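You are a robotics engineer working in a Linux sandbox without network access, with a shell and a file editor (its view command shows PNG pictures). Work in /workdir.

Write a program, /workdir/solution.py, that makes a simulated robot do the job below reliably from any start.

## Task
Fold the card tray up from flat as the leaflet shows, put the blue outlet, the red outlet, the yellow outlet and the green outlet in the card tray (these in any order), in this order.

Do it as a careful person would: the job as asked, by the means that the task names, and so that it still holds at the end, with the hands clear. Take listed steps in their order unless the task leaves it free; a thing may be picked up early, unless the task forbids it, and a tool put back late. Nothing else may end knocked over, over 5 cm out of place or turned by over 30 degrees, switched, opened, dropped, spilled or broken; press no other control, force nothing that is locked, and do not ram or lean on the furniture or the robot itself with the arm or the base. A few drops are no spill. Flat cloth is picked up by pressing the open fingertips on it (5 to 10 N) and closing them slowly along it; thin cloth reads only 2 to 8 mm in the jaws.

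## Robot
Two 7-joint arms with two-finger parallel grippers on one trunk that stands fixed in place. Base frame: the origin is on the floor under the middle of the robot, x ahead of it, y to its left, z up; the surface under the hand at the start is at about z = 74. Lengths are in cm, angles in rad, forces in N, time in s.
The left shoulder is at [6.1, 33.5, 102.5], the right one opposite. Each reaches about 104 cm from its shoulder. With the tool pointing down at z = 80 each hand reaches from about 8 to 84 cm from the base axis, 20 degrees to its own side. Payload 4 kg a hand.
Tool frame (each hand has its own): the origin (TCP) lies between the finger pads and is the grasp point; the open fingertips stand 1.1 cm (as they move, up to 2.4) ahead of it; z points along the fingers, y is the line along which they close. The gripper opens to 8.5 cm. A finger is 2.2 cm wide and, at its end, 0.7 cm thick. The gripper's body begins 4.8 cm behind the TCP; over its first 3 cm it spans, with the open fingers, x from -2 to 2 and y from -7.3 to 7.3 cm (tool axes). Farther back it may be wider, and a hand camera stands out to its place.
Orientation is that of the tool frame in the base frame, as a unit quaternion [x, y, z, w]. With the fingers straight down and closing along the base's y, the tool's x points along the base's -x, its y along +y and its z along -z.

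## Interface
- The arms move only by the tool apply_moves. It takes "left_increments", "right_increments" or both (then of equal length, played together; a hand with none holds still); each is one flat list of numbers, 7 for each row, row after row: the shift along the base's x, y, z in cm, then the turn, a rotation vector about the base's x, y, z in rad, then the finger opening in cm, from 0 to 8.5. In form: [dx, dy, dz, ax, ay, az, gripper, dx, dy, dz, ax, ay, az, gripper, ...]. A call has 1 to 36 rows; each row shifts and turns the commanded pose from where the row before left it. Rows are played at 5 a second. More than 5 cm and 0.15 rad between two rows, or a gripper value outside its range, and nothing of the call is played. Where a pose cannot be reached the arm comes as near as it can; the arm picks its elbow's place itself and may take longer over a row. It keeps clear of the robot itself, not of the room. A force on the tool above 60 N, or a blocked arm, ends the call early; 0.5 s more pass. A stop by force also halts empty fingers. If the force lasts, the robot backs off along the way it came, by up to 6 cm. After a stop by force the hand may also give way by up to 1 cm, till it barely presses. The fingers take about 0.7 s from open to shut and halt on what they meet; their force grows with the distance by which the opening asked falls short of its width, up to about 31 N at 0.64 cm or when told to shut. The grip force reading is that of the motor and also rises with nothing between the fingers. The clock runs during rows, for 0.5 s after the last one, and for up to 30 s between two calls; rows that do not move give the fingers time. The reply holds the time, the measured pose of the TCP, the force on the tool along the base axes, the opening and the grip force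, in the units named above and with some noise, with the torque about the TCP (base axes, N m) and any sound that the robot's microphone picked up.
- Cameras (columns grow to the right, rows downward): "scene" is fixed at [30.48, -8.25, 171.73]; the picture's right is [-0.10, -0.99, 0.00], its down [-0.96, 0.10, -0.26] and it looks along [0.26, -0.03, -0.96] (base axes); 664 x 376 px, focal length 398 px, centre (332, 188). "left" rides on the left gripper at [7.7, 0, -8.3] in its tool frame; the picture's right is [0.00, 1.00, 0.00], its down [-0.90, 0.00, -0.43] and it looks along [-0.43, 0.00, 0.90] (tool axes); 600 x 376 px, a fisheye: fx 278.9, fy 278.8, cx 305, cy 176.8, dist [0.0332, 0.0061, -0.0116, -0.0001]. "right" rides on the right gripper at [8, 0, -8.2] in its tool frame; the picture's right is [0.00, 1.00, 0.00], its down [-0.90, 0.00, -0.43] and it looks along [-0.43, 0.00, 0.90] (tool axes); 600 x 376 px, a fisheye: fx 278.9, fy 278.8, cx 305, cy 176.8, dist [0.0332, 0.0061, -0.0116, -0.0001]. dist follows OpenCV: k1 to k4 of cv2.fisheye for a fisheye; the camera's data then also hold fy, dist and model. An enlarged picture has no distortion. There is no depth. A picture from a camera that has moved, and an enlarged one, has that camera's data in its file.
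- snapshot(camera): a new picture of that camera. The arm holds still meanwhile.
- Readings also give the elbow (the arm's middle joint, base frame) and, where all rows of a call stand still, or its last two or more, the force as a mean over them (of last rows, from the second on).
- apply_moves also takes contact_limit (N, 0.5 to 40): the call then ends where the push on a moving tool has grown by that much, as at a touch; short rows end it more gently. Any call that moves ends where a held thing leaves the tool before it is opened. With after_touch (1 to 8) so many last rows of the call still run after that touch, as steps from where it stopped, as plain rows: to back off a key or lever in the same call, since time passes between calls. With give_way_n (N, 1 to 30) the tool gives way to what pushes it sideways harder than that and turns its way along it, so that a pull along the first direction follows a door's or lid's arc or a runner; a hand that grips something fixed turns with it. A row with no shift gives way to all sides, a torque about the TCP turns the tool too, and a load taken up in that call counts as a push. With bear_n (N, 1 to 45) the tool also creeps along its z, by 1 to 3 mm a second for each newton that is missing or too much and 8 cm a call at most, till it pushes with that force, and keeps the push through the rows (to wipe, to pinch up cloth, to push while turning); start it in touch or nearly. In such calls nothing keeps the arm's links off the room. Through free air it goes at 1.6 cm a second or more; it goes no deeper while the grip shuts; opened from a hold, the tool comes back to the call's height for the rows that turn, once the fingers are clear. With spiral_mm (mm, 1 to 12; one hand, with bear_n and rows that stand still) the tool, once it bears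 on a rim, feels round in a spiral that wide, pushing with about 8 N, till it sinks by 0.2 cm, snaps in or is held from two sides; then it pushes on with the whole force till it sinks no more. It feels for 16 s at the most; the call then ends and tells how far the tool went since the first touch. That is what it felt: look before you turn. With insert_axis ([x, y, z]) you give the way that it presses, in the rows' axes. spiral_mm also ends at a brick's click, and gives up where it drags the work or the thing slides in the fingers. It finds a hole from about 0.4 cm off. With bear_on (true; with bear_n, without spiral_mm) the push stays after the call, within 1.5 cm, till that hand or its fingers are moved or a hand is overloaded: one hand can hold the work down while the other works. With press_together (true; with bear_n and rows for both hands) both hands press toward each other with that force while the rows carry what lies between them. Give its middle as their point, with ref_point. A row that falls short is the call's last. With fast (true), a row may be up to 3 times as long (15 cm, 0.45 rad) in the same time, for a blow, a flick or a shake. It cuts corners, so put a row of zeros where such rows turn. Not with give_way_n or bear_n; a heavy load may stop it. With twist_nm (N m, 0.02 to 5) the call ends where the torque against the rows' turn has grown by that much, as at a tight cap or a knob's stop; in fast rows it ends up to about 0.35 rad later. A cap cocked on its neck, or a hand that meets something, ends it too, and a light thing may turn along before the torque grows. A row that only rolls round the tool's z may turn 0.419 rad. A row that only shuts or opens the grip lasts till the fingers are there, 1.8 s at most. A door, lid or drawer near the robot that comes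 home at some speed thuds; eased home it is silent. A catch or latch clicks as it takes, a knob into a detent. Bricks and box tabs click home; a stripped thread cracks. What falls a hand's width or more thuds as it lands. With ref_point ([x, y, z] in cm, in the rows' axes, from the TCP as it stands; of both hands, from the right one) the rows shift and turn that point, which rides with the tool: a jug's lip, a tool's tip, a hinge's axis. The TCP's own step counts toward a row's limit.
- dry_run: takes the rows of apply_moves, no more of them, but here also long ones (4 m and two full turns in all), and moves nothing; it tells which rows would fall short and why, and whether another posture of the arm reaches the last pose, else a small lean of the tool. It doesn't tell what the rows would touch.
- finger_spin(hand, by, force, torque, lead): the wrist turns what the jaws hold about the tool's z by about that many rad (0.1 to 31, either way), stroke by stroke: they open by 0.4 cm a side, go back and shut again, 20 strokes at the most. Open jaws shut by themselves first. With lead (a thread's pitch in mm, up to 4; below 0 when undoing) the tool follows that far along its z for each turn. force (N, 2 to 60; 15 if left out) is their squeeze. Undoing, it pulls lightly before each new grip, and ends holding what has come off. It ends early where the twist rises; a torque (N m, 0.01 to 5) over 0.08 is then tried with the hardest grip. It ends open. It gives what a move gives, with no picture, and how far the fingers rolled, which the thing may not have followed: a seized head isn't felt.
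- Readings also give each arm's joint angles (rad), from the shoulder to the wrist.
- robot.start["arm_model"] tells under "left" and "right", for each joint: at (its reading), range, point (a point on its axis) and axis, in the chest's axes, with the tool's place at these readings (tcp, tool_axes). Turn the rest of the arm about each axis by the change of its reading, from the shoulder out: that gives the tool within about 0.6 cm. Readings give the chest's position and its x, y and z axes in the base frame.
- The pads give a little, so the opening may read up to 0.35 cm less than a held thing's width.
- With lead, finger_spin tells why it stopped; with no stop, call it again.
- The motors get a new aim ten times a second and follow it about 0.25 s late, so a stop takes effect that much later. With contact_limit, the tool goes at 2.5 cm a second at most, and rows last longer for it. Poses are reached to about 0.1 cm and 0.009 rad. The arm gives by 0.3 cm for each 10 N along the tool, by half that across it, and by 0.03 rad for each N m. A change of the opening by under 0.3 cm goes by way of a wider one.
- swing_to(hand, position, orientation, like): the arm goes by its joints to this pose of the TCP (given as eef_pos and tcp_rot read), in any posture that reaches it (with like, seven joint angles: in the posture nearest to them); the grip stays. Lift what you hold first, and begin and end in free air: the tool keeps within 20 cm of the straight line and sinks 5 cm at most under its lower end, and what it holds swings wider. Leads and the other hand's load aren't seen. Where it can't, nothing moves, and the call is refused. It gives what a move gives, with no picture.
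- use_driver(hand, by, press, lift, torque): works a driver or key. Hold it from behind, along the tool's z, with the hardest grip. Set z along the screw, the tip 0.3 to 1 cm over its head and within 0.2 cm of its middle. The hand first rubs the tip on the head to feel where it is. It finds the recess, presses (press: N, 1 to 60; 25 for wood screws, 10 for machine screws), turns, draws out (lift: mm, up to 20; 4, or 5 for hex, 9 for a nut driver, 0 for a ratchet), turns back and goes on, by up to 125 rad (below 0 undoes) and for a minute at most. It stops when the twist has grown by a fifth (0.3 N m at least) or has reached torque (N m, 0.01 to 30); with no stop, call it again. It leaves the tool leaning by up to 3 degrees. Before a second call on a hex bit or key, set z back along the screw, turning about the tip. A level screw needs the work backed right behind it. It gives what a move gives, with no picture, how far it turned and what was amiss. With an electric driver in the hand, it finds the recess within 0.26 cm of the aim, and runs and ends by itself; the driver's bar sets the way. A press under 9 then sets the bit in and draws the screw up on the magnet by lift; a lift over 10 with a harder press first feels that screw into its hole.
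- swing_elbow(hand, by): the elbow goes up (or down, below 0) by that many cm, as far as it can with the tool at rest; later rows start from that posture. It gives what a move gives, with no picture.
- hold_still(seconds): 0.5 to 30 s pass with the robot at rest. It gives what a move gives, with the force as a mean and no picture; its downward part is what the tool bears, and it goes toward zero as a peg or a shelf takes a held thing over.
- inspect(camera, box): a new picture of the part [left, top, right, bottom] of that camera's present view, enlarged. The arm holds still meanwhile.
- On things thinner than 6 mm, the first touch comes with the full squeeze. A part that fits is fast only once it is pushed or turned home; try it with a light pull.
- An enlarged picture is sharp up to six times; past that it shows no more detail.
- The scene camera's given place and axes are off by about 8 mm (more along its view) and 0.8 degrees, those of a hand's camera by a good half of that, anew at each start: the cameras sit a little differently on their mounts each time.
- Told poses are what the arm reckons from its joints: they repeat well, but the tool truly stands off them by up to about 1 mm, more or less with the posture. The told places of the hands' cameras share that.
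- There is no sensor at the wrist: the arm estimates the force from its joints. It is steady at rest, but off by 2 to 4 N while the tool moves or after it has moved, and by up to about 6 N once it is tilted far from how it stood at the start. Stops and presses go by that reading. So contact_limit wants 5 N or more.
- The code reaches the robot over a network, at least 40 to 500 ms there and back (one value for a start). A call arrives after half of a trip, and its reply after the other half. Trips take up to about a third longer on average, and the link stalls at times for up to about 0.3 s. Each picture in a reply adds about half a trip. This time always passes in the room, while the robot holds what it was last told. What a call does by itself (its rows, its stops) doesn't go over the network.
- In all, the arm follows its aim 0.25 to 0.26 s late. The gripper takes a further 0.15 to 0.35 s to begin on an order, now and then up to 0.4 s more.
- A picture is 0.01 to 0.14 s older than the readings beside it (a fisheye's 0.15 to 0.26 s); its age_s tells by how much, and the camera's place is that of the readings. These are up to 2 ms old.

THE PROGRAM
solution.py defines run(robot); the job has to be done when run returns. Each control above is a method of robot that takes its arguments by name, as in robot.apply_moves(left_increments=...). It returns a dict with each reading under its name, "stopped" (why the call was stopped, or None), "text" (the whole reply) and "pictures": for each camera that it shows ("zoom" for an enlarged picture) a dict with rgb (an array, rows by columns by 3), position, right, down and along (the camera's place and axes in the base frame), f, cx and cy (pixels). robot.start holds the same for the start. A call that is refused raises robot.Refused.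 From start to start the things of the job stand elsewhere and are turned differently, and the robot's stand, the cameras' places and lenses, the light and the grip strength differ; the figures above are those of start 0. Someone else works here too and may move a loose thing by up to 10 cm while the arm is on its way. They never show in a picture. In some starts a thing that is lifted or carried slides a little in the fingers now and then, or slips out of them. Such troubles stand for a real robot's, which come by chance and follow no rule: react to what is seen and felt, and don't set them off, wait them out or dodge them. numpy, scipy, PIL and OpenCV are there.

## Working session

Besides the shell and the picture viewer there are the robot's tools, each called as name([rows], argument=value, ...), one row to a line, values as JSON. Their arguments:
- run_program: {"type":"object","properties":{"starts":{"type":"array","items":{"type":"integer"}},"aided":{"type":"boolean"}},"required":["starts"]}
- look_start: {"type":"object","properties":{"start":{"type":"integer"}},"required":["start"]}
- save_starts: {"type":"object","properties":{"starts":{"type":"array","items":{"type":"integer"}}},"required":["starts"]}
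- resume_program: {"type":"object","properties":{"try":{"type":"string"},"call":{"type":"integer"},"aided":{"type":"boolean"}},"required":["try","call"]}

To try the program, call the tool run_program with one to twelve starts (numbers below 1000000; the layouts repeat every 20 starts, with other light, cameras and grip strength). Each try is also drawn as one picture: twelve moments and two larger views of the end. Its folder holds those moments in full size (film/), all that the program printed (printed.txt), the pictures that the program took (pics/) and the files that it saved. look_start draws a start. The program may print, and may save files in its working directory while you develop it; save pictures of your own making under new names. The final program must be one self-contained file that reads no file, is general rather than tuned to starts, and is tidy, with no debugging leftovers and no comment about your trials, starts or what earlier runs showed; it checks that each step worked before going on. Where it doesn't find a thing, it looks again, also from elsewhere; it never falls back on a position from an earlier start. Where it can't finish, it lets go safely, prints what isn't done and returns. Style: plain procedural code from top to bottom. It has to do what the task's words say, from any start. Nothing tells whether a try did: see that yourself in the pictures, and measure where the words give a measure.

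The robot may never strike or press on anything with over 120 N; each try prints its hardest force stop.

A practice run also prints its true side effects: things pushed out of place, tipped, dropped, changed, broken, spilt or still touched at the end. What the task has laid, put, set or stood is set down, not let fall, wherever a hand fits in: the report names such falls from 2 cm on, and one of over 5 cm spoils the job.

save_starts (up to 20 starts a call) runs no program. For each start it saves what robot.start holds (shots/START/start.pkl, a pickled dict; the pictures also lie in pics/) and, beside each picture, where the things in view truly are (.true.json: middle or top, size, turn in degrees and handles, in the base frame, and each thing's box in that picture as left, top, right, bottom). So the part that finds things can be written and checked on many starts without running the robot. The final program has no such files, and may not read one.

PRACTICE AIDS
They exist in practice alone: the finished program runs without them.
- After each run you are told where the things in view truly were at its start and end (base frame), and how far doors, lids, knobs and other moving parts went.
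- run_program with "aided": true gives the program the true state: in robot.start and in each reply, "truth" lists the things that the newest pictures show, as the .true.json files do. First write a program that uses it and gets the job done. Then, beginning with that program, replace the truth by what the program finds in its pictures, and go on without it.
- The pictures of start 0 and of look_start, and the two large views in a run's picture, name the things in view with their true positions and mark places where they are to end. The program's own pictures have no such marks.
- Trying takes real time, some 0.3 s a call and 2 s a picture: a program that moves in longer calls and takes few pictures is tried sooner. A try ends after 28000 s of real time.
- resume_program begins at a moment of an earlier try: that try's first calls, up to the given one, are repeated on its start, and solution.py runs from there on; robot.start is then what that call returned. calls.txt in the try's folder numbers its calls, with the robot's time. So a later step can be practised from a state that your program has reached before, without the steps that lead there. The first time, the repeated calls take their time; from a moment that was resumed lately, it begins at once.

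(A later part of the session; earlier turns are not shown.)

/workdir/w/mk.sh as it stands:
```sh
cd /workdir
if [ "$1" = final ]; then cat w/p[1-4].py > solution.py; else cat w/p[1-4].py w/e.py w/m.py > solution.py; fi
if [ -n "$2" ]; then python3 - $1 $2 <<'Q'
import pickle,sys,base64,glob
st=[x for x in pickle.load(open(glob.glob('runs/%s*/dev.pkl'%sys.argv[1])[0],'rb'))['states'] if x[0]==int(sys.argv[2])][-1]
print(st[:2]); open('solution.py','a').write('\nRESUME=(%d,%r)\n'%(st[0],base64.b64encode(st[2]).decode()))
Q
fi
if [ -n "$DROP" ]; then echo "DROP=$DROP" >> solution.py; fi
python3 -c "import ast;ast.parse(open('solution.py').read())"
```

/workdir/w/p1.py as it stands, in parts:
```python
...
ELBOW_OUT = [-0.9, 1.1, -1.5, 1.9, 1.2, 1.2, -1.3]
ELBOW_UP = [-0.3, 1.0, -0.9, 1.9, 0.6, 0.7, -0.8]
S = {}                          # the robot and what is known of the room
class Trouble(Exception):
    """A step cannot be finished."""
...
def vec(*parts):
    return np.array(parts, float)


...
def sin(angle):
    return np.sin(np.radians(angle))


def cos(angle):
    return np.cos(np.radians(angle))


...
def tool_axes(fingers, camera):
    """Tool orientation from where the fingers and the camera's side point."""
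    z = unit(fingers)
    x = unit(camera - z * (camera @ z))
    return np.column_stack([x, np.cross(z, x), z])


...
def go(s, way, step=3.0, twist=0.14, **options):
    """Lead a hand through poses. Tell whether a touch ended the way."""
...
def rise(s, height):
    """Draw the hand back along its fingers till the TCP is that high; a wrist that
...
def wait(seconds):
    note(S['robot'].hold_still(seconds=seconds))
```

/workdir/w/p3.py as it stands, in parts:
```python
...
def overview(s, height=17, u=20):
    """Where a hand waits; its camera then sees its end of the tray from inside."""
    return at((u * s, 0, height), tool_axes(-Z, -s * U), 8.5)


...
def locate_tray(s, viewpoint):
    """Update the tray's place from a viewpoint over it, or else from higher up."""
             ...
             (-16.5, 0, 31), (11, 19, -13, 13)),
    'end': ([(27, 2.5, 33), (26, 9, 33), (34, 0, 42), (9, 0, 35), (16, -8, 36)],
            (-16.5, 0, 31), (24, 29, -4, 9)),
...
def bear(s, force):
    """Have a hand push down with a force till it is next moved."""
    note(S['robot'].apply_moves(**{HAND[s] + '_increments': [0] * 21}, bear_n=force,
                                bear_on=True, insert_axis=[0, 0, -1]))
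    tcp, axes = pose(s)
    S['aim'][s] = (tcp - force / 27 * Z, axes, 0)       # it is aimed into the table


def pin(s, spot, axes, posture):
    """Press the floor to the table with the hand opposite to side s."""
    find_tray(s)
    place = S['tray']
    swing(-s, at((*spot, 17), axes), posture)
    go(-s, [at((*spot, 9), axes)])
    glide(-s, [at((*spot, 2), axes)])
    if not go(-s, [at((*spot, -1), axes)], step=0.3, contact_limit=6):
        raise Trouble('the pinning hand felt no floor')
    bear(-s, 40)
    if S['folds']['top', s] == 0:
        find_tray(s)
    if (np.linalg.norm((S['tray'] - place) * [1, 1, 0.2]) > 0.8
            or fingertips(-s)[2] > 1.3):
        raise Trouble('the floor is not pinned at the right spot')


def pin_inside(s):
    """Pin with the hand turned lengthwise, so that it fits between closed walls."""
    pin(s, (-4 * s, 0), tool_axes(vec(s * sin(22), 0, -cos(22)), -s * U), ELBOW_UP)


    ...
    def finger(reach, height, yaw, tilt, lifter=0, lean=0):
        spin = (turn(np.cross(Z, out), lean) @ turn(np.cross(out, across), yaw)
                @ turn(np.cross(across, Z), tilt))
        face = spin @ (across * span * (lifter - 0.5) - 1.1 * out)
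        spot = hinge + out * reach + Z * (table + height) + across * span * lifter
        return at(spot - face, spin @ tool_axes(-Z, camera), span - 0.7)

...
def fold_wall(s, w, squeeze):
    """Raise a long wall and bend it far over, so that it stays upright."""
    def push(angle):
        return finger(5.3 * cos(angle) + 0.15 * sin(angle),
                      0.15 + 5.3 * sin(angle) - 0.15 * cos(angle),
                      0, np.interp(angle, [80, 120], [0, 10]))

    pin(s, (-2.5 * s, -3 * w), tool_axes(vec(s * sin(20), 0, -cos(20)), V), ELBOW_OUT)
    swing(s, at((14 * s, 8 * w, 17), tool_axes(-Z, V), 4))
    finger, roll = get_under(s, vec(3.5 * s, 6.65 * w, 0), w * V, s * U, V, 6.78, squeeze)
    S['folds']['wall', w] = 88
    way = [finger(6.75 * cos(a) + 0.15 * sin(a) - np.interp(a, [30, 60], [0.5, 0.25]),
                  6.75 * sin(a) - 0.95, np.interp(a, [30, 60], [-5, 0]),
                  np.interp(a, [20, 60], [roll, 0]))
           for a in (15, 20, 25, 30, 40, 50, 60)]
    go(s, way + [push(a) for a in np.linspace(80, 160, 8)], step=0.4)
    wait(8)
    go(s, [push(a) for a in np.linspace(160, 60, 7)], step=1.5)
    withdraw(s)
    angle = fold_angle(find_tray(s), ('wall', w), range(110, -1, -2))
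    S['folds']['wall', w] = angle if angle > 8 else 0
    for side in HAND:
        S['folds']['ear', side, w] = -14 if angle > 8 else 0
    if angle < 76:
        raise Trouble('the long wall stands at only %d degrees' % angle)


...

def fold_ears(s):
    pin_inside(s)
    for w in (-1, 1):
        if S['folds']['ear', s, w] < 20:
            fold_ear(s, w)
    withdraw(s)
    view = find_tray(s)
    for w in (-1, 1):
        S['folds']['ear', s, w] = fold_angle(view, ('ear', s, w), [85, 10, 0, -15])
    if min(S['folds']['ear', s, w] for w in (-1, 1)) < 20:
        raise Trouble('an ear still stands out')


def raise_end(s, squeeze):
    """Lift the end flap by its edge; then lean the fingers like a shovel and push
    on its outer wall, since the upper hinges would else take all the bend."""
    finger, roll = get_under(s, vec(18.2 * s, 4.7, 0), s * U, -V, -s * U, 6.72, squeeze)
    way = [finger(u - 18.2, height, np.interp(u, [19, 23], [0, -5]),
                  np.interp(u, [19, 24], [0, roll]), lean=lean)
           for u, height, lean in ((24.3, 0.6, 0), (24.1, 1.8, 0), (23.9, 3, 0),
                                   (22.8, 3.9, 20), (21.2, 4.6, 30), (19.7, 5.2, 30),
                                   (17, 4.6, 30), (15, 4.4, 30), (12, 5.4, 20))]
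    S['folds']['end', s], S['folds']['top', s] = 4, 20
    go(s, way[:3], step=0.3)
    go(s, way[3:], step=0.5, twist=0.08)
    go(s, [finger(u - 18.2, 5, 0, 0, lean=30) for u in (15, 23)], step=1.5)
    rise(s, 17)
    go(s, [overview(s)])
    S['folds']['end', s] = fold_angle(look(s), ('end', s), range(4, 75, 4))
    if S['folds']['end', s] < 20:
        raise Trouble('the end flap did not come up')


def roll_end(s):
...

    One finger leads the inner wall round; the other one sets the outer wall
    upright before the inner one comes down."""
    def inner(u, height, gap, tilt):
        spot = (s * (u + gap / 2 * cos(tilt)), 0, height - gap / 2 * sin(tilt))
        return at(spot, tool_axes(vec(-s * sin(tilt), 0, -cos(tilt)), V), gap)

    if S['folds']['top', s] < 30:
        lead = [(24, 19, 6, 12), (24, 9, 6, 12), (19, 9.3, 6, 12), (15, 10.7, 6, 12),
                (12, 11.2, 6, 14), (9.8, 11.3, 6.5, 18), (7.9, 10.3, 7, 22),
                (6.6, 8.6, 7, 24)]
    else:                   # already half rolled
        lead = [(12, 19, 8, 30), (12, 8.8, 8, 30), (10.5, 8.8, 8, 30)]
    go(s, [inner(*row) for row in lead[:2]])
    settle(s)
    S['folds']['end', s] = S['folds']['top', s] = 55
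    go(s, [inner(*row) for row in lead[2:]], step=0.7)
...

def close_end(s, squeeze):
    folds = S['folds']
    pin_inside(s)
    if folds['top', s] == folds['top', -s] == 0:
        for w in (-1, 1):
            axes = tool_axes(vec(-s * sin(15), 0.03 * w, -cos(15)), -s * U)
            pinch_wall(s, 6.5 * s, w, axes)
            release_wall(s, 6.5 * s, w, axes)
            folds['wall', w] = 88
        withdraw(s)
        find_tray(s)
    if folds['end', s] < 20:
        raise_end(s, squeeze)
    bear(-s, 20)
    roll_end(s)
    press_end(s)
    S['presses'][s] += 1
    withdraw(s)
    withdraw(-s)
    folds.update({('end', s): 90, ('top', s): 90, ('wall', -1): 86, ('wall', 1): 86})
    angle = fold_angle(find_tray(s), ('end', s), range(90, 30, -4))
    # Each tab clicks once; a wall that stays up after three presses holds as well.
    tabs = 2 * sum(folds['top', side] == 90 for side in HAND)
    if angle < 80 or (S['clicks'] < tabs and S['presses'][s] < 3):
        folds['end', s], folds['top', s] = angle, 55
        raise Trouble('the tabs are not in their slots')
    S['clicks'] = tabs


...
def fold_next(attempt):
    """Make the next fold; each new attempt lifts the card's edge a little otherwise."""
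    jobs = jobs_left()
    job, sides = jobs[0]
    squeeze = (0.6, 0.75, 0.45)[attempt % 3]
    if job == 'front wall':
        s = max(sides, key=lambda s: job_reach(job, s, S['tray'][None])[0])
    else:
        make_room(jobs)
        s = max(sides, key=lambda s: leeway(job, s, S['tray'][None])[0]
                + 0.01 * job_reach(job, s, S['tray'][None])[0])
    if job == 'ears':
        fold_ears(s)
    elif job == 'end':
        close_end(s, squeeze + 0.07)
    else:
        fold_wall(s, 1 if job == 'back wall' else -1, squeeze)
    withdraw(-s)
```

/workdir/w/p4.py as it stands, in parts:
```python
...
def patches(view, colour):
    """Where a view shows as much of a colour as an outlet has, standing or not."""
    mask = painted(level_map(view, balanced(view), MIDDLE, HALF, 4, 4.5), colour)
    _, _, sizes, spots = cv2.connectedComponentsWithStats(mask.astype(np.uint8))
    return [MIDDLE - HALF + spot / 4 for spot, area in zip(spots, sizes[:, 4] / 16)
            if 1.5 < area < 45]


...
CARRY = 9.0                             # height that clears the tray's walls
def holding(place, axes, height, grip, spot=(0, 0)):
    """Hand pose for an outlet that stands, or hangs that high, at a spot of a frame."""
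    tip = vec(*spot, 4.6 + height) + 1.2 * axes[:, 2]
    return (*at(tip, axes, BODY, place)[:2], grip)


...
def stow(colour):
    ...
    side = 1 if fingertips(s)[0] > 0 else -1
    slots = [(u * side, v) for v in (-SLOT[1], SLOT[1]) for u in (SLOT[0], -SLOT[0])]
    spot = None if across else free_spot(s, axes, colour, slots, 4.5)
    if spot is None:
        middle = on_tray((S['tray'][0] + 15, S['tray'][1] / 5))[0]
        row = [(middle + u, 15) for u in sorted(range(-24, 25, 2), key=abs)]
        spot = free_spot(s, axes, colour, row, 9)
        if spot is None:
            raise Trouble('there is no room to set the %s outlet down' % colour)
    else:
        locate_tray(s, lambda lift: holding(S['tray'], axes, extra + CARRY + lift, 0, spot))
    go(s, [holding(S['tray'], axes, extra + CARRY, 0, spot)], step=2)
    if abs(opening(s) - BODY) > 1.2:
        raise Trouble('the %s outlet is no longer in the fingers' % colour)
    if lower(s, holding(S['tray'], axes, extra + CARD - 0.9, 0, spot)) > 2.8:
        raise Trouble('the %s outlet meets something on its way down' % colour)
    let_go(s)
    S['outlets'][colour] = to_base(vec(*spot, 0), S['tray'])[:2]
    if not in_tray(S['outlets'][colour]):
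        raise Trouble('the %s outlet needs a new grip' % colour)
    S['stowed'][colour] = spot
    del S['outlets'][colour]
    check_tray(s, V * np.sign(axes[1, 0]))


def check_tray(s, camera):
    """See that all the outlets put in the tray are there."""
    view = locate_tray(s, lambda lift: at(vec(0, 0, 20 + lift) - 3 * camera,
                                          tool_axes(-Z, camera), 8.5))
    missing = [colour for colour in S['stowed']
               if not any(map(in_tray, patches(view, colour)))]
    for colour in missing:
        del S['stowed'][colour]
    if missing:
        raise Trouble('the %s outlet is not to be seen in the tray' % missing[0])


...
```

```bash
cd /workdir/w; cat p2.py; cat e.py
```

```text
# ------------------------------------------------------------------ seeing

# Panels of the flat blank's quarter u > 0, v > 0, and the hinges that carry them.
CARD = 0.3
FLOOR = [(10.8, 6.65)]
WALL = [(10.5, 6.65), (10.5, 13.43)]
EAR = [(10.5, 6.9), (10.5, 13.25), (14.1, 13.03), (16.75, 11.68), (16.75, 7.25),
       (16.4, 6.9)]
OUTER = [(10.8, 6.8), (17.6, 6.8)]
STRIP = [(17.6, 6.37), (18.35, 6.37)]
INNER = [(18.35, 6.37), (24.92, 6.1)]
TAB = [(24.9, 2.35), (24.9, 4.65), (25.15, 4.55), (25.15, 2.45)]


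def slab(corners, mirror=(1, 1)):
    corners = np.vstack([corners, np.multiply(corners, mirror)])
    return np.array([(u, v, z) for u, v in corners for z in (0, CARD)])


def fold_u(points, u, angle):
    line = vec(u, 0, CARD / 2)
    return (points - line) @ turn(-V, angle).T + line


def fold_v(points, v, angle):
    line = vec(0, v, CARD / 2)
    return (points - line) @ turn(U, angle).T + line


def panels(folds):
    """(corners in the tray frame, whether its place is known) of each panel."""
    locked = any(folds['top', s] == 90 for s in HAND)
    found = [(slab(FLOOR + [(-10.8, 6.65)], (1, -1)), False)]
    for w in (-1, 1):
        angle = folds['wall', w]
        wall = fold_v(slab(WALL, (-1, 1)), 6.65, angle)
        found.append((wall * [1, w, 1], angle == 0 or locked))
        for s in HAND:
            ear = fold_v(fold_u(slab(EAR), 10.5, folds['ear', s, w]), 6.65, angle)
            found.append((ear * [s, w, 1], angle == 0))
    for s in HAND:
        angle, top = folds['end', s], folds['top', s]
        rolled = [slab(INNER, (1, -1)), slab(TAB), slab(TAB) * [1, -1, 1]]
        rolled = [fold_u(part, 18.35, top) for part in rolled]
        rolled = [fold_u(part, 17.6, top) for part in rolled + [slab(STRIP, (1, -1))]]
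        for part in rolled + [slab(OUTER, (1, -1))]:
            found.append((fold_u(part, 10.8, angle) * [s, 1, 1],
                          angle == 0 or top == 90))
    return found


def look(s, box=None):
    """A picture of a hand's camera, or an enlarged part of it."""
    wait(0.5)
    if box is None:
        view = S['robot'].snapshot(camera=HAND[s])['pictures'][HAND[s]]
    else:
        view = S['robot'].inspect(camera=HAND[s], box=box)['pictures']['zoom']
    return dict(view, side=s, tool=pose(s)[1])


def eye(view):
    """Place and axes of the camera, with the error of its mount taken out."""
    mount = S['mount'][view['side']]
    axes = np.array([view['right'], view['down'], view['along']])
    spin = Rotation.from_rotvec(view['tool'] @ np.radians(mount[3:])).as_matrix()
    return view['position'] + view['tool'] @ mount[:3], axes @ spin.T


def project(view, points):
    """Pixels (column, row) of base-frame points."""
    centre, axes = eye(view)
    x, y, z = np.moveaxis((points - centre) @ axes.T, -1, 0)
    if view.get('model') == 'fisheye':
        radius = np.hypot(x, y) + 1e-9
        angle = np.minimum(np.arctan2(radius, z), 1.5)
        scale = angle * np.polyval([*view['dist'][::-1], 1], angle ** 2) / radius
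    else:
        scale = 1 / np.maximum(z, 1e-3)
    return np.stack([view['cx'] + view['f'] * x * scale,
                     view['cy'] + view.get('fy', view['f']) * y * scale], -1) - 0.5


def sample(image, pixels):
    pixels = pixels.astype(np.float32)
    return cv2.remap(image, pixels[..., 0], pixels[..., 1], cv2.INTER_LINEAR)


def level_map(view, image, centre, half, scale, height=0.0):
    """A picture redrawn on a level square; columns along x, rows along y."""
    line = np.arange(-half * scale, half * scale + 1) / scale
    x, y = np.meshgrid(centre[0] + line, centre[1] + line)
    return sample(image, project(view, np.dstack([x, y, 0 * x + TABLE + height])))


def card_map(view):
    """+1 where a picture shows brown card, -1 on grey, 0 where it cannot tell."""
    if 'card' not in view:
        rgb = cv2.GaussianBlur(view['rgb'].astype(np.float32), (0, 0), 0.7) + 1
        tint = np.log(rgb[..., 0] / rgb[..., 2])
        green = np.log(rgb[..., 1] ** 2 / rgb[..., 0] / rgb[..., 2]) / 2
        dark = rgb.max(2) < 0.42 * np.percentile(rgb.max(2), 75)
        greys = tint[~dark & (tint > -0.15) & (tint < 0.33)]
        grey = np.percentile(greys, 60) if greys.size else 0.15
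        odd = dark | (tint > grey + 0.8) | (tint < grey - 0.3) | (abs(green) > 0.2)
        odd = cv2.morphologyEx(odd.astype(np.uint8), cv2.MORPH_OPEN, np.ones((4, 4)))
        odd = cv2.dilate(odd, np.ones((7, 7)))
        view['card'] = np.clip((tint - grey - 0.17) / 0.19, -1.3, 1.3) * (1 - odd)
    return view['card']


def cast(points, centre):
    """Where points seem to lie on the table, seen from centre."""
    stretch = (centre[2] - TABLE) / np.maximum(centre[2] - points[:, 2:], 1.0)
    return centre[:2] + (points[:, :2] - centre[:2]) * stretch


def drawing(view, place, parts, half, scale):
    """Convex parts (corners, shade) as the camera would see them, one over the
    other, drawn like a level map round place."""
    mask = np.zeros((2 * half * scale + 1,) * 2, np.uint8)
    centre = eye(view)[0]
    for corners, shade in parts:
        flat = (cast(to_base(corners, place), centre) - place[:2] + half) * scale
        hull = cv2.convexHull(np.round(flat * 16).astype(np.int32))
        cv2.fillConvexPoly(mask, hull, shade, shift=4)
    return mask.astype(np.float32)


def silhouette(view, place, folds, half, scale):
    return drawing(view, place, [(part, 1) for part, _ in panels(folds)], half, scale)


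def search(views, maps, template, place, turns, scale):
    """Slide and turn a template over the views' level maps round place. Gives the
    best score and its place."""
    best = (-np.inf, place)
    for yaw in place[2] + turns:
        score = sum(cv2.matchTemplate(seen, template(view, vec(*place[:2], yaw)),
                                      cv2.TM_CCORR) for view, seen in zip(views, maps))
        _, top, _, spot = cv2.minMaxLoc(score / len(views))
        if top > best[0]:
            best = (top, vec(*place[:2] + (vec(*spot) - len(score) // 2) / scale, yaw))
    return best


def search_tray(views, place, reach, swivel):
    def rim(view, place):
        mask = silhouette(view, place, S['folds'], 32, 2)
        mask -= cv2.blur(mask, (9, 9))
        return mask / abs(mask).sum()

    maps = [level_map(view, card_map(view), place, 32 + reach, 2) for view in views]
    return search(views, maps, rim, place, np.arange(-swivel, swivel + 1, 3), 2)


def outline(view, place):
    """Points on the known panels' edges that stand against the table, each with
    its edge's direction, in the tray frame."""
    centre = eye(view)[0]
    covered = silhouette(view, place, S['folds'], 45, 8)
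    points, ways = [np.zeros((0, 3))], [np.zeros((0, 3))]
    for corners, known in panels(S['folds']):
        flat = cast(to_base(corners, place), centre)
        ring = cv2.convexHull(flat.astype(np.float32), returnPoints=False).ravel()
        for i, j in zip(ring, np.roll(ring, -1)):
            length = np.linalg.norm(flat[j] - flat[i])
            if not known or length < 1.2:
                continue
            share = np.arange(0.4, length - 0.3, 0.4)[:, None] / length
            edge = corners[i] + share * (corners[j] - corners[i])
            outward = (flat[j] - flat[i])[::-1] * [1, -1] / length
            beside = cast(to_base(edge, place), centre) - place[:2] + 45
            free = sum(sample(covered, (beside + k * outward)[None] * 8)[0]
                       for k in (0.22, 0.6, 1.0)) < 0.2
            points.append(edge[free])
            ways.append(np.tile(unit(corners[j] - corners[i]), (free.sum(), 1)))
    return np.vstack(points), np.vstack(ways)


def edges(view, place, reach):
    """Outline points, the pixels at which card ends near them, and the normals."""
    points, ways = outline(view, place)
    if not len(points):
        return points, points[:, :2], points[:, :2]
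    pixels = project(view, to_base(points, place))
    along = unit(project(view, to_base(points + 0.1 * ways, place)) - pixels)
    normal = along[:, ::-1] * [-1, 1]
    steps = np.arange(-reach - 3, reach + 3.1, 0.5)
    lines = pixels[:, None] + steps[:, None] * normal[:, None]
    cut = sample(card_map(view), lines)
    # Wood has the card's tint but is lighter.
    wood = cut.min(1) > 0.4
    cut[wood] = -6 * np.log(sample(view['rgb'], lines).mean(2) + 1)[wood]
    peak = (cut[:, :-12] - cut[:, 12:] - 0.01 * abs(steps[6:-6])).argmax(1)
    cut = np.take_along_axis(cut, peak[:, None] + np.arange(13), 1)
    good = np.where(wood, cut[:, 0] - cut[:, -1] > 0.8,
                    (cut[:, 0] > 0.4) & (cut[:, -1] < -0.4))
    level = (cut[good] - cut[good, -1:]) / (cut[good, :1] - cut[good, -1:])
    offset = steps[peak[good]] + 0.5 * level.sum(1) - 0.25
    return points[good], pixels[good] + offset[:, None] * normal[good], normal[good]


def fit_tray(views, place, mounts=False):
    """Lay the outline exactly on the card's edges; with mounts, also find how the
    hand cameras sit. Gives the place and the length of edge that bears it out in
    the least certain direction."""
    def misses(values):
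        if mounts:
            S['mount'] = {1: values[3:9], -1: values[9:]}
        off = [((project(view, to_base(points, values)) - pixels) * normal).sum(1)
               for view, (points, pixels, normal) in zip(views, found)]
        return np.concatenate(off + [values[3:], 0.3 * (values[:3] - place)])

    values = np.r_[place, S['mount'][1], S['mount'][-1]][:15 if mounts else 3]
    for reach in (14, 7, 3) if mounts else (10, 4, 2):
        found = [edges(view, values[:3], reach) for view in views]
        values = least_squares(misses, values, loss='cauchy', f_scale=reach / 4).x
    agree = abs(misses(values)[:-len(values)]) < 1.5
    normals = np.vstack([normal for _, _, normal in found])[agree]
    return values[:3], 0.4 * np.linalg.eigvalsh(normals.T @ normals)[0]


def fold_angle(view, hinge, angles):
    """The angle of one hinge at which the silhouette agrees best with a view."""
    seen = level_map(view, card_map(view), S['tray'], 40, 4)
    scores = [(seen * silhouette(view, S['tray'], {**S['folds'], hinge: angle}, 40, 4))
              .sum() for angle in angles]
    return angles[int(np.argmax(scores))]




# ======================================================== dev harness
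import pickle, base64, traceback, time
np.set_printoptions(suppress=True, precision=2, linewidth=200)
RESUME = None
DROP = 0
import builtins
def print(*a):
    with open('log.txt', 'a') as f: builtins.print(*a, file=f)
    if str(a[0]).startswith(('Trying', 'Not', 'All', 'The', "['")): builtins.print('[%d]' % DEV['n'], *a)
DEV = dict(n=0, T={}, fresh=set(), views=[], states=[], F=0)
class Proxy:
    def __init__(s, r): s.r = r; s.start = r.start; s.Refused = r.Refused; s.take(r.start)
    def take(s, x):
        DEV['fresh'] = {t['name'] for t in x.get('truth') or []}
        for t in x.get('truth') or []: DEV['T'][t['name']] = t
    def __getattr__(s, k):
        def f(**a):
            DEV['n'] += 1
            x = dev_drop(s.r, a) if k == 'apply_moves' and DROP else None
            x = x or getattr(s.r, k)(**a); s.take(x)
            if x.get('stopped') and 'as much as' not in x['stopped']: print('   [%d] STOP' % DEV['n'], x['stopped'][:90])
            F = [np.linalg.norm(x.get(h + '_ft_force', 0)) for h in ('left', 'right')]
            if max(F) > 46: print('   [%d] force' % DEV['n'], x['left_ft_force'], x['right_ft_force'])
            for l in x['text'].split('\n'):
                if l.startswith('heard') or 'out of reach' in l or 'fell short' in l: print('   [%d]' % DEV['n'], l[:150])
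            return x
        return f
def short(n): return ''.join(w[0] for w in n.split()[2:]).upper()
def truth_line():
    T = DEV['T']; t = T.get('card tray')
    if not t: return ''
    e = S['tray'] - vec(*t['centre'][:2], t['yaw']); e[2] = (e[2] + 90) % 180 - 90
    return 'err%s%s ' % (e.round(2).tolist(), '' if 'card tray' in DEV['fresh'] else '?') + ' '.join('%s=%.0f' % (short(n), T[n]['now']) for n in sorted(T) if 'now' in T[n] and n in DEV['fresh'] and abs(T[n]['now']) > 0.5)
def wrap(name, before=None, after=None):
    f = globals()[name]
    def g(*a, **k):
        if before: before(*a, **k)
        r = f(*a, **k)
        if after: after(r, *a, **k)
        return r
    globals()[name] = g
def keep(v, *a, **k):
    DEV['views'].append(dict(v, n=DEV['n'], truth=dict(DEV['T']), folds=dict(S['folds']), tray=S['tray'], mount=dict(S['mount']), rgb=cv2.imencode('.png', v['rgb'])[1]))
def check(label):
    DEV['states'].append((DEV['n'], label, pickle.dumps({k: v for k, v in S.items() if k not in ('robot', 'now', 'views')})))
    print('== [%d] t=%.0f' % (DEV['n'], S['now']['clock']), label)
wrap('look', after=keep)
wrap('locate_tray', after=lambda r, s, v: print('  see%+d' % s, S['tray'].round(1).tolist(), truth_line()))
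wrap('fold_angle', after=lambda r, v, h, a: print('   angle', h, r))
wrap('calibrate', after=lambda r, a: print('  cal', S['mount'][1], S['mount'][-1], truth_line()))
for nm in ('fold_wall', 'fold_ears', 'close_end', 'raise_end', 'roll_end', 'stow'):
    if nm in globals(): wrap(nm, before=lambda *a, nm=nm: check(nm + str(a if nm != 'make_room' else a[0][0])))
wrap('pinch_wall', after=lambda r, *a: print('   pinch', opening(a[0])))
wrap('pin', after=lambda r, s, *a: print('   pinned', fingertips(-s), np.round(S['now'][HAND[-s] + '_joint angles'], 1).tolist()))
def offs(r, s, *a, **k):
    d = pose(s)[0] - S['aim'][s][0]
    if np.linalg.norm(d) > 0.45: print('   [%d] off%+d' % (DEV['n'], s), (d @ turn(Z, S['tray'][2])).round(1), 'F', (vec(*S['now'][HAND[s] + '_ft_force']) @ turn(Z, S['tray'][2])).round(0))
if 0: wrap('go', after=offs)
def truth_outlets(view):
    for c in COLOURS:
        if c + ' outlet' in DEV['T']: S['outlets'][c] = vec(*DEV['T'][c + ' outlet']['centre'][:2])
final_run = globals().get('run')
def run(robot):
    robot = Proxy(robot)
    try:
        begin(robot)
        if RESUME:
            DEV['n'] = RESUME[0]; S.update(pickle.loads(base64.b64decode(RESUME[1])))
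        dev_main(robot)
    except Exception:
        e = traceback.format_exc().split('\n'); print([l.split(' in ')[-1] for l in e if 'File' in l], e[-2])
    pickle.dump(dict(views=DEV['views'], states=DEV['states']), open('dev.pkl', 'wb'))
def angles(s):
    T = DEV['T']; side = HAND[s]
    g = lambda n: T.get('card tray ' + n, {}).get('now', float('nan'))
    return 'O%.0f S%.0f I%.0f ears %.0f %.0f walls %.0f %.0f' % tuple(g(n) for n in (side + ' outer wall', side + ' wall top', side + ' inner wall', side + ' front ear', side + ' back ear', 'front wall', 'back wall'))
def trace(on=True):
    plain = go
    def stepped(s, way, *a, **k):
        if DEV.get('inside') or 'contact_limit' in k: return plain(s, way, *a, **k)
        DEV['inside'] = 1
        for i, p in enumerate(way):
            if i + 1 < len(way) and np.allclose(way[i + 1][0], p[0]): continue
            r = plain(s, [p] * sum(np.allclose(q[0], p[0]) for q in way), *a, **k)
            print('  [%d] tip' % DEV['n'], fingertips(s).round(1)[[0, 2]], 'g%.2f' % opening(s), 'F', (vec(*S['now'][HAND[s] + '_ft_force']) @ turn(Z, S['tray'][2])).round(0)[[0, 2]], angles(s))
        DEV['inside'] = 0
        return r
    globals()['go'] = stepped

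def true_body(c):
    t = DEV['T'].get(c + ' outlet')
    return None if not t else np.r_[vec(*t['centre'][:2]) + 0.6 * vec(-sin(t['yaw']), cos(t['yaw'])), t['yaw'] + 90, t['centre'][2], t.get('tilt', 0)]
def exam(r, s, c):
    t = true_body(c); r, fallen = r
    if fallen: print('  fallen', DEV['T'].get(c + ' outlet'))
    print('  exam', c, s, r.round(1).tolist(), '' if t is None else 'err %s %.1f' % ((r[:2] - t[:2]).round(2).tolist(), (r[2] - t[2] + 90) % 180 - 90), 'q7 %.1f' % S['now'][HAND[s] + '_joint angles'][6])
wrap('examine', after=exam)
wrap('lower', after=lambda r, s, t: print('   [%d] lower %.2f g%.2f' % (DEV['n'], r, opening(s)), S['now'][HAND[s] + '_ft_force']))

def dev_drop(r, a):
    """Open the fingers somewhere on the way, once for each outlet."""
    if not S.get('load') or DEV.get('colour') in DEV.setdefault('dropped', set()): return None
    rng = DEV.setdefault('rng', np.random.default_rng(int(abs(S['tray'][0]) * 1e4) + DROP))
    key = [k for k in a if k.endswith('increments')][0]; rows = np.array(a[key]).reshape(-1, 7)
    travel = np.linalg.norm(rows[:, :2].sum(0))
    if 'contact_limit' in a: k = rng.integers(0, 8)
    elif travel > 6 and rng.random() < 0.8: k = max(len(rows) - 1 - rng.integers(0, 5), 0)
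    else: return None
    DEV['dropped'].add(DEV['colour'])
    rows = rows[:k + 4].copy(); rows[k:, 6] = 7
    r.apply_moves(**{key: rows.ravel().tolist()})
    x = r.apply_moves(**{key: [0.0] * 35}); DEV['n'] += 1
    x['stopped'] = 'stopped in row %d: the held thing left the tool' % (k + 1)
    print('   DROP', DEV['colour'], 'lowering' if 'contact_limit' in a else 'row %d of %d' % (k, len(a[key]) // 7), from_base(vec(*x[key.split('_')[0] + '_eef_pos']), S['tray']).round(1))
    return x
def landed(colour):
    DEV['colour'] = colour; t = DEV['T'].get(colour + ' outlet')
    if t and colour in S['handled']: print('   LANDED', colour, from_base(vec(*t['centre']), S['tray']).round(1), 'yaw %.0f' % (t['yaw'] - S['tray'][2]), 'tilt', t.get('tilt'))
wrap('stow', before=landed)
```

```bash
cd /workdir/w; cp p3.py p3_v2.py; cp p4.py p4_v2.py; python3 - <<'Q'
import re
def sub(fn, pairs):
    t = open(fn).read()
    for a, b in pairs:
        assert t.count(a) == 1, (a, t.count(a))
        t = t.replace(a, b)
    open(fn, 'w').write(t)
sub('p3.py', [
("""    S['folds']['end', s], S['folds']['top', s] = 4, 20
    go(s, way[:3], step=0.3)
    go(s, way[3:], step=0.5, twist=0.08)
    go(s, [finger(u - 18.2, 5, 0, 0, lean=30) for u in (15, 23)], step=1.5)
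    rise(s, 17)
    go(s, [overview(s)])
""", """    S['folds']['end', s], S['folds']['top', s] = 4, 8
    go(s, way[:3], step=0.3)
    go(s, way[3:], step=0.5, twist=0.08)
    wait(3)
    go(s, [finger(u - 18.2, height, 0, 0, lean=lean)
           for u, height, lean in ((15, 5, 30), (23, 5, 30), (26, 17, 0))], step=1.5)
    go(s, [overview(s)])
"""),
("    if S['folds']['end', s] < 20:\n        raise Trouble('the end flap", "    if S['folds']['end', s] < 26:\n        raise Trouble('the end flap"),
("""    if folds['end', s] < 20:
        raise_end(s, squeeze)
    bear(-s, 20)
""", """    if folds['end', s] < 26:
        bear(-s, 40)
        raise_end(s, squeeze)
        bear(-s, 20)
"""),
("lead = [(24, 19, 6, 12), (24, 9, 6, 12), (19, 9.3, 6, 12), (15, 10.7, 6, 12),", "lead = [(25, 19, 6, 12), (25, 7, 6, 12), (19, 9, 6, 12), (15, 10.7, 6, 12),"),
("'end': ([(27, 2.5, 33), (26, 9, 33), (34, 0, 42), (9, 0, 35), (16, -8, 36)],", "'end': ([(27, 2.5, 33), (26, 9, 33), (39, 0, 33), (34, 0, 42), (9, 0, 35),\n             (16, -8, 36)],"),
("def pin(s, spot, axes, posture):", "def pin(s, spot, axes, posture, force):"),
("    bear(-s, 40)\n    if S['folds']['top', s] == 0:", "    bear(-s, force)\n    if S['folds']['top', s] == 0:"),
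("def pin_inside(s):", "def pin_inside(s, force):"),
("-cos(22)), -s * U), ELBOW_UP)", "-cos(22)), -s * U), ELBOW_UP, force)"),
("    pin(s, (-2.5 * s, -3 * w), tool_axes(vec(s * sin(20), 0, -cos(20)), V), ELBOW_OUT)", "    pin(s, (-2.5 * s, -3 * w), tool_axes(vec(s * sin(20), 0, -cos(20)), V), ELBOW_OUT, 40)"),
("def fold_ears(s):\n    pin_inside(s)", "def fold_ears(s):\n    pin_inside(s, 35)"),
("    folds = S['folds']\n    pin_inside(s)", "    folds = S['folds']\n    pin_inside(s, 20)"),
("squeeze = (0.6, 0.75, 0.45)[attempt % 3]", "squeeze = (0.67, 0.82, 0.52)[attempt % 3]"),
("close_end(s, squeeze + 0.07)", "close_end(s, squeeze)"),
])
sub('p4.py', [
("""            raise Trouble('there is no room to set the %s outlet down' % colour)
    else:
        locate_tray(s, lambda lift: holding(S['tray'], axes, extra + CARRY + lift, 0, spot))
""", """            raise Trouble('there is no room to set the %s outlet down' % colour)
"""),
("    check_tray(s, V * np.sign(axes[1, 0]))\n", "    check_tray(s, V * np.sign(axes[1, 0]), colour)\n"),
('''def check_tray(s, camera):
    """See that all the outlets put in the tray are there."""
    view =''', '''def check_tray(s, camera, last):
    """See that the tray was in its place and holds all the outlets put in it."""
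    place = S['tray']
    view ='''),
("""               if not any(map(in_tray, patches(view, colour)))]
""", """               if not any(map(in_tray, patches(view, colour)))
               or colour == last and np.linalg.norm((S['tray'] - place)[:2]) > 1]
"""),
("is not to be seen in the tray'", "is not in its slot'"),
])
Q
grep -n "def calibrate" -A3 p3.py; cat m.py m0.py; cd /workdir; sh w/mk.sh
```

```text
59:def calibrate(attempt):
60-    """Learn how the hand cameras sit, from views of the flat blank."""
61-    views = []
62-    for s in HAND:
def dev_main(robot):
    lost = not RESUME
    #SPECIAL
    work(lost)
    clear_hands()
    for s in HAND: park(s)
    print('Not done:', work_left()[1])
def dev_main(robot):
    lost = not RESUME
    #SPECIAL
    work(lost)
    clear_hands()
    for s in HAND: park(s)
    print('Not done:', work_left()[1])
```

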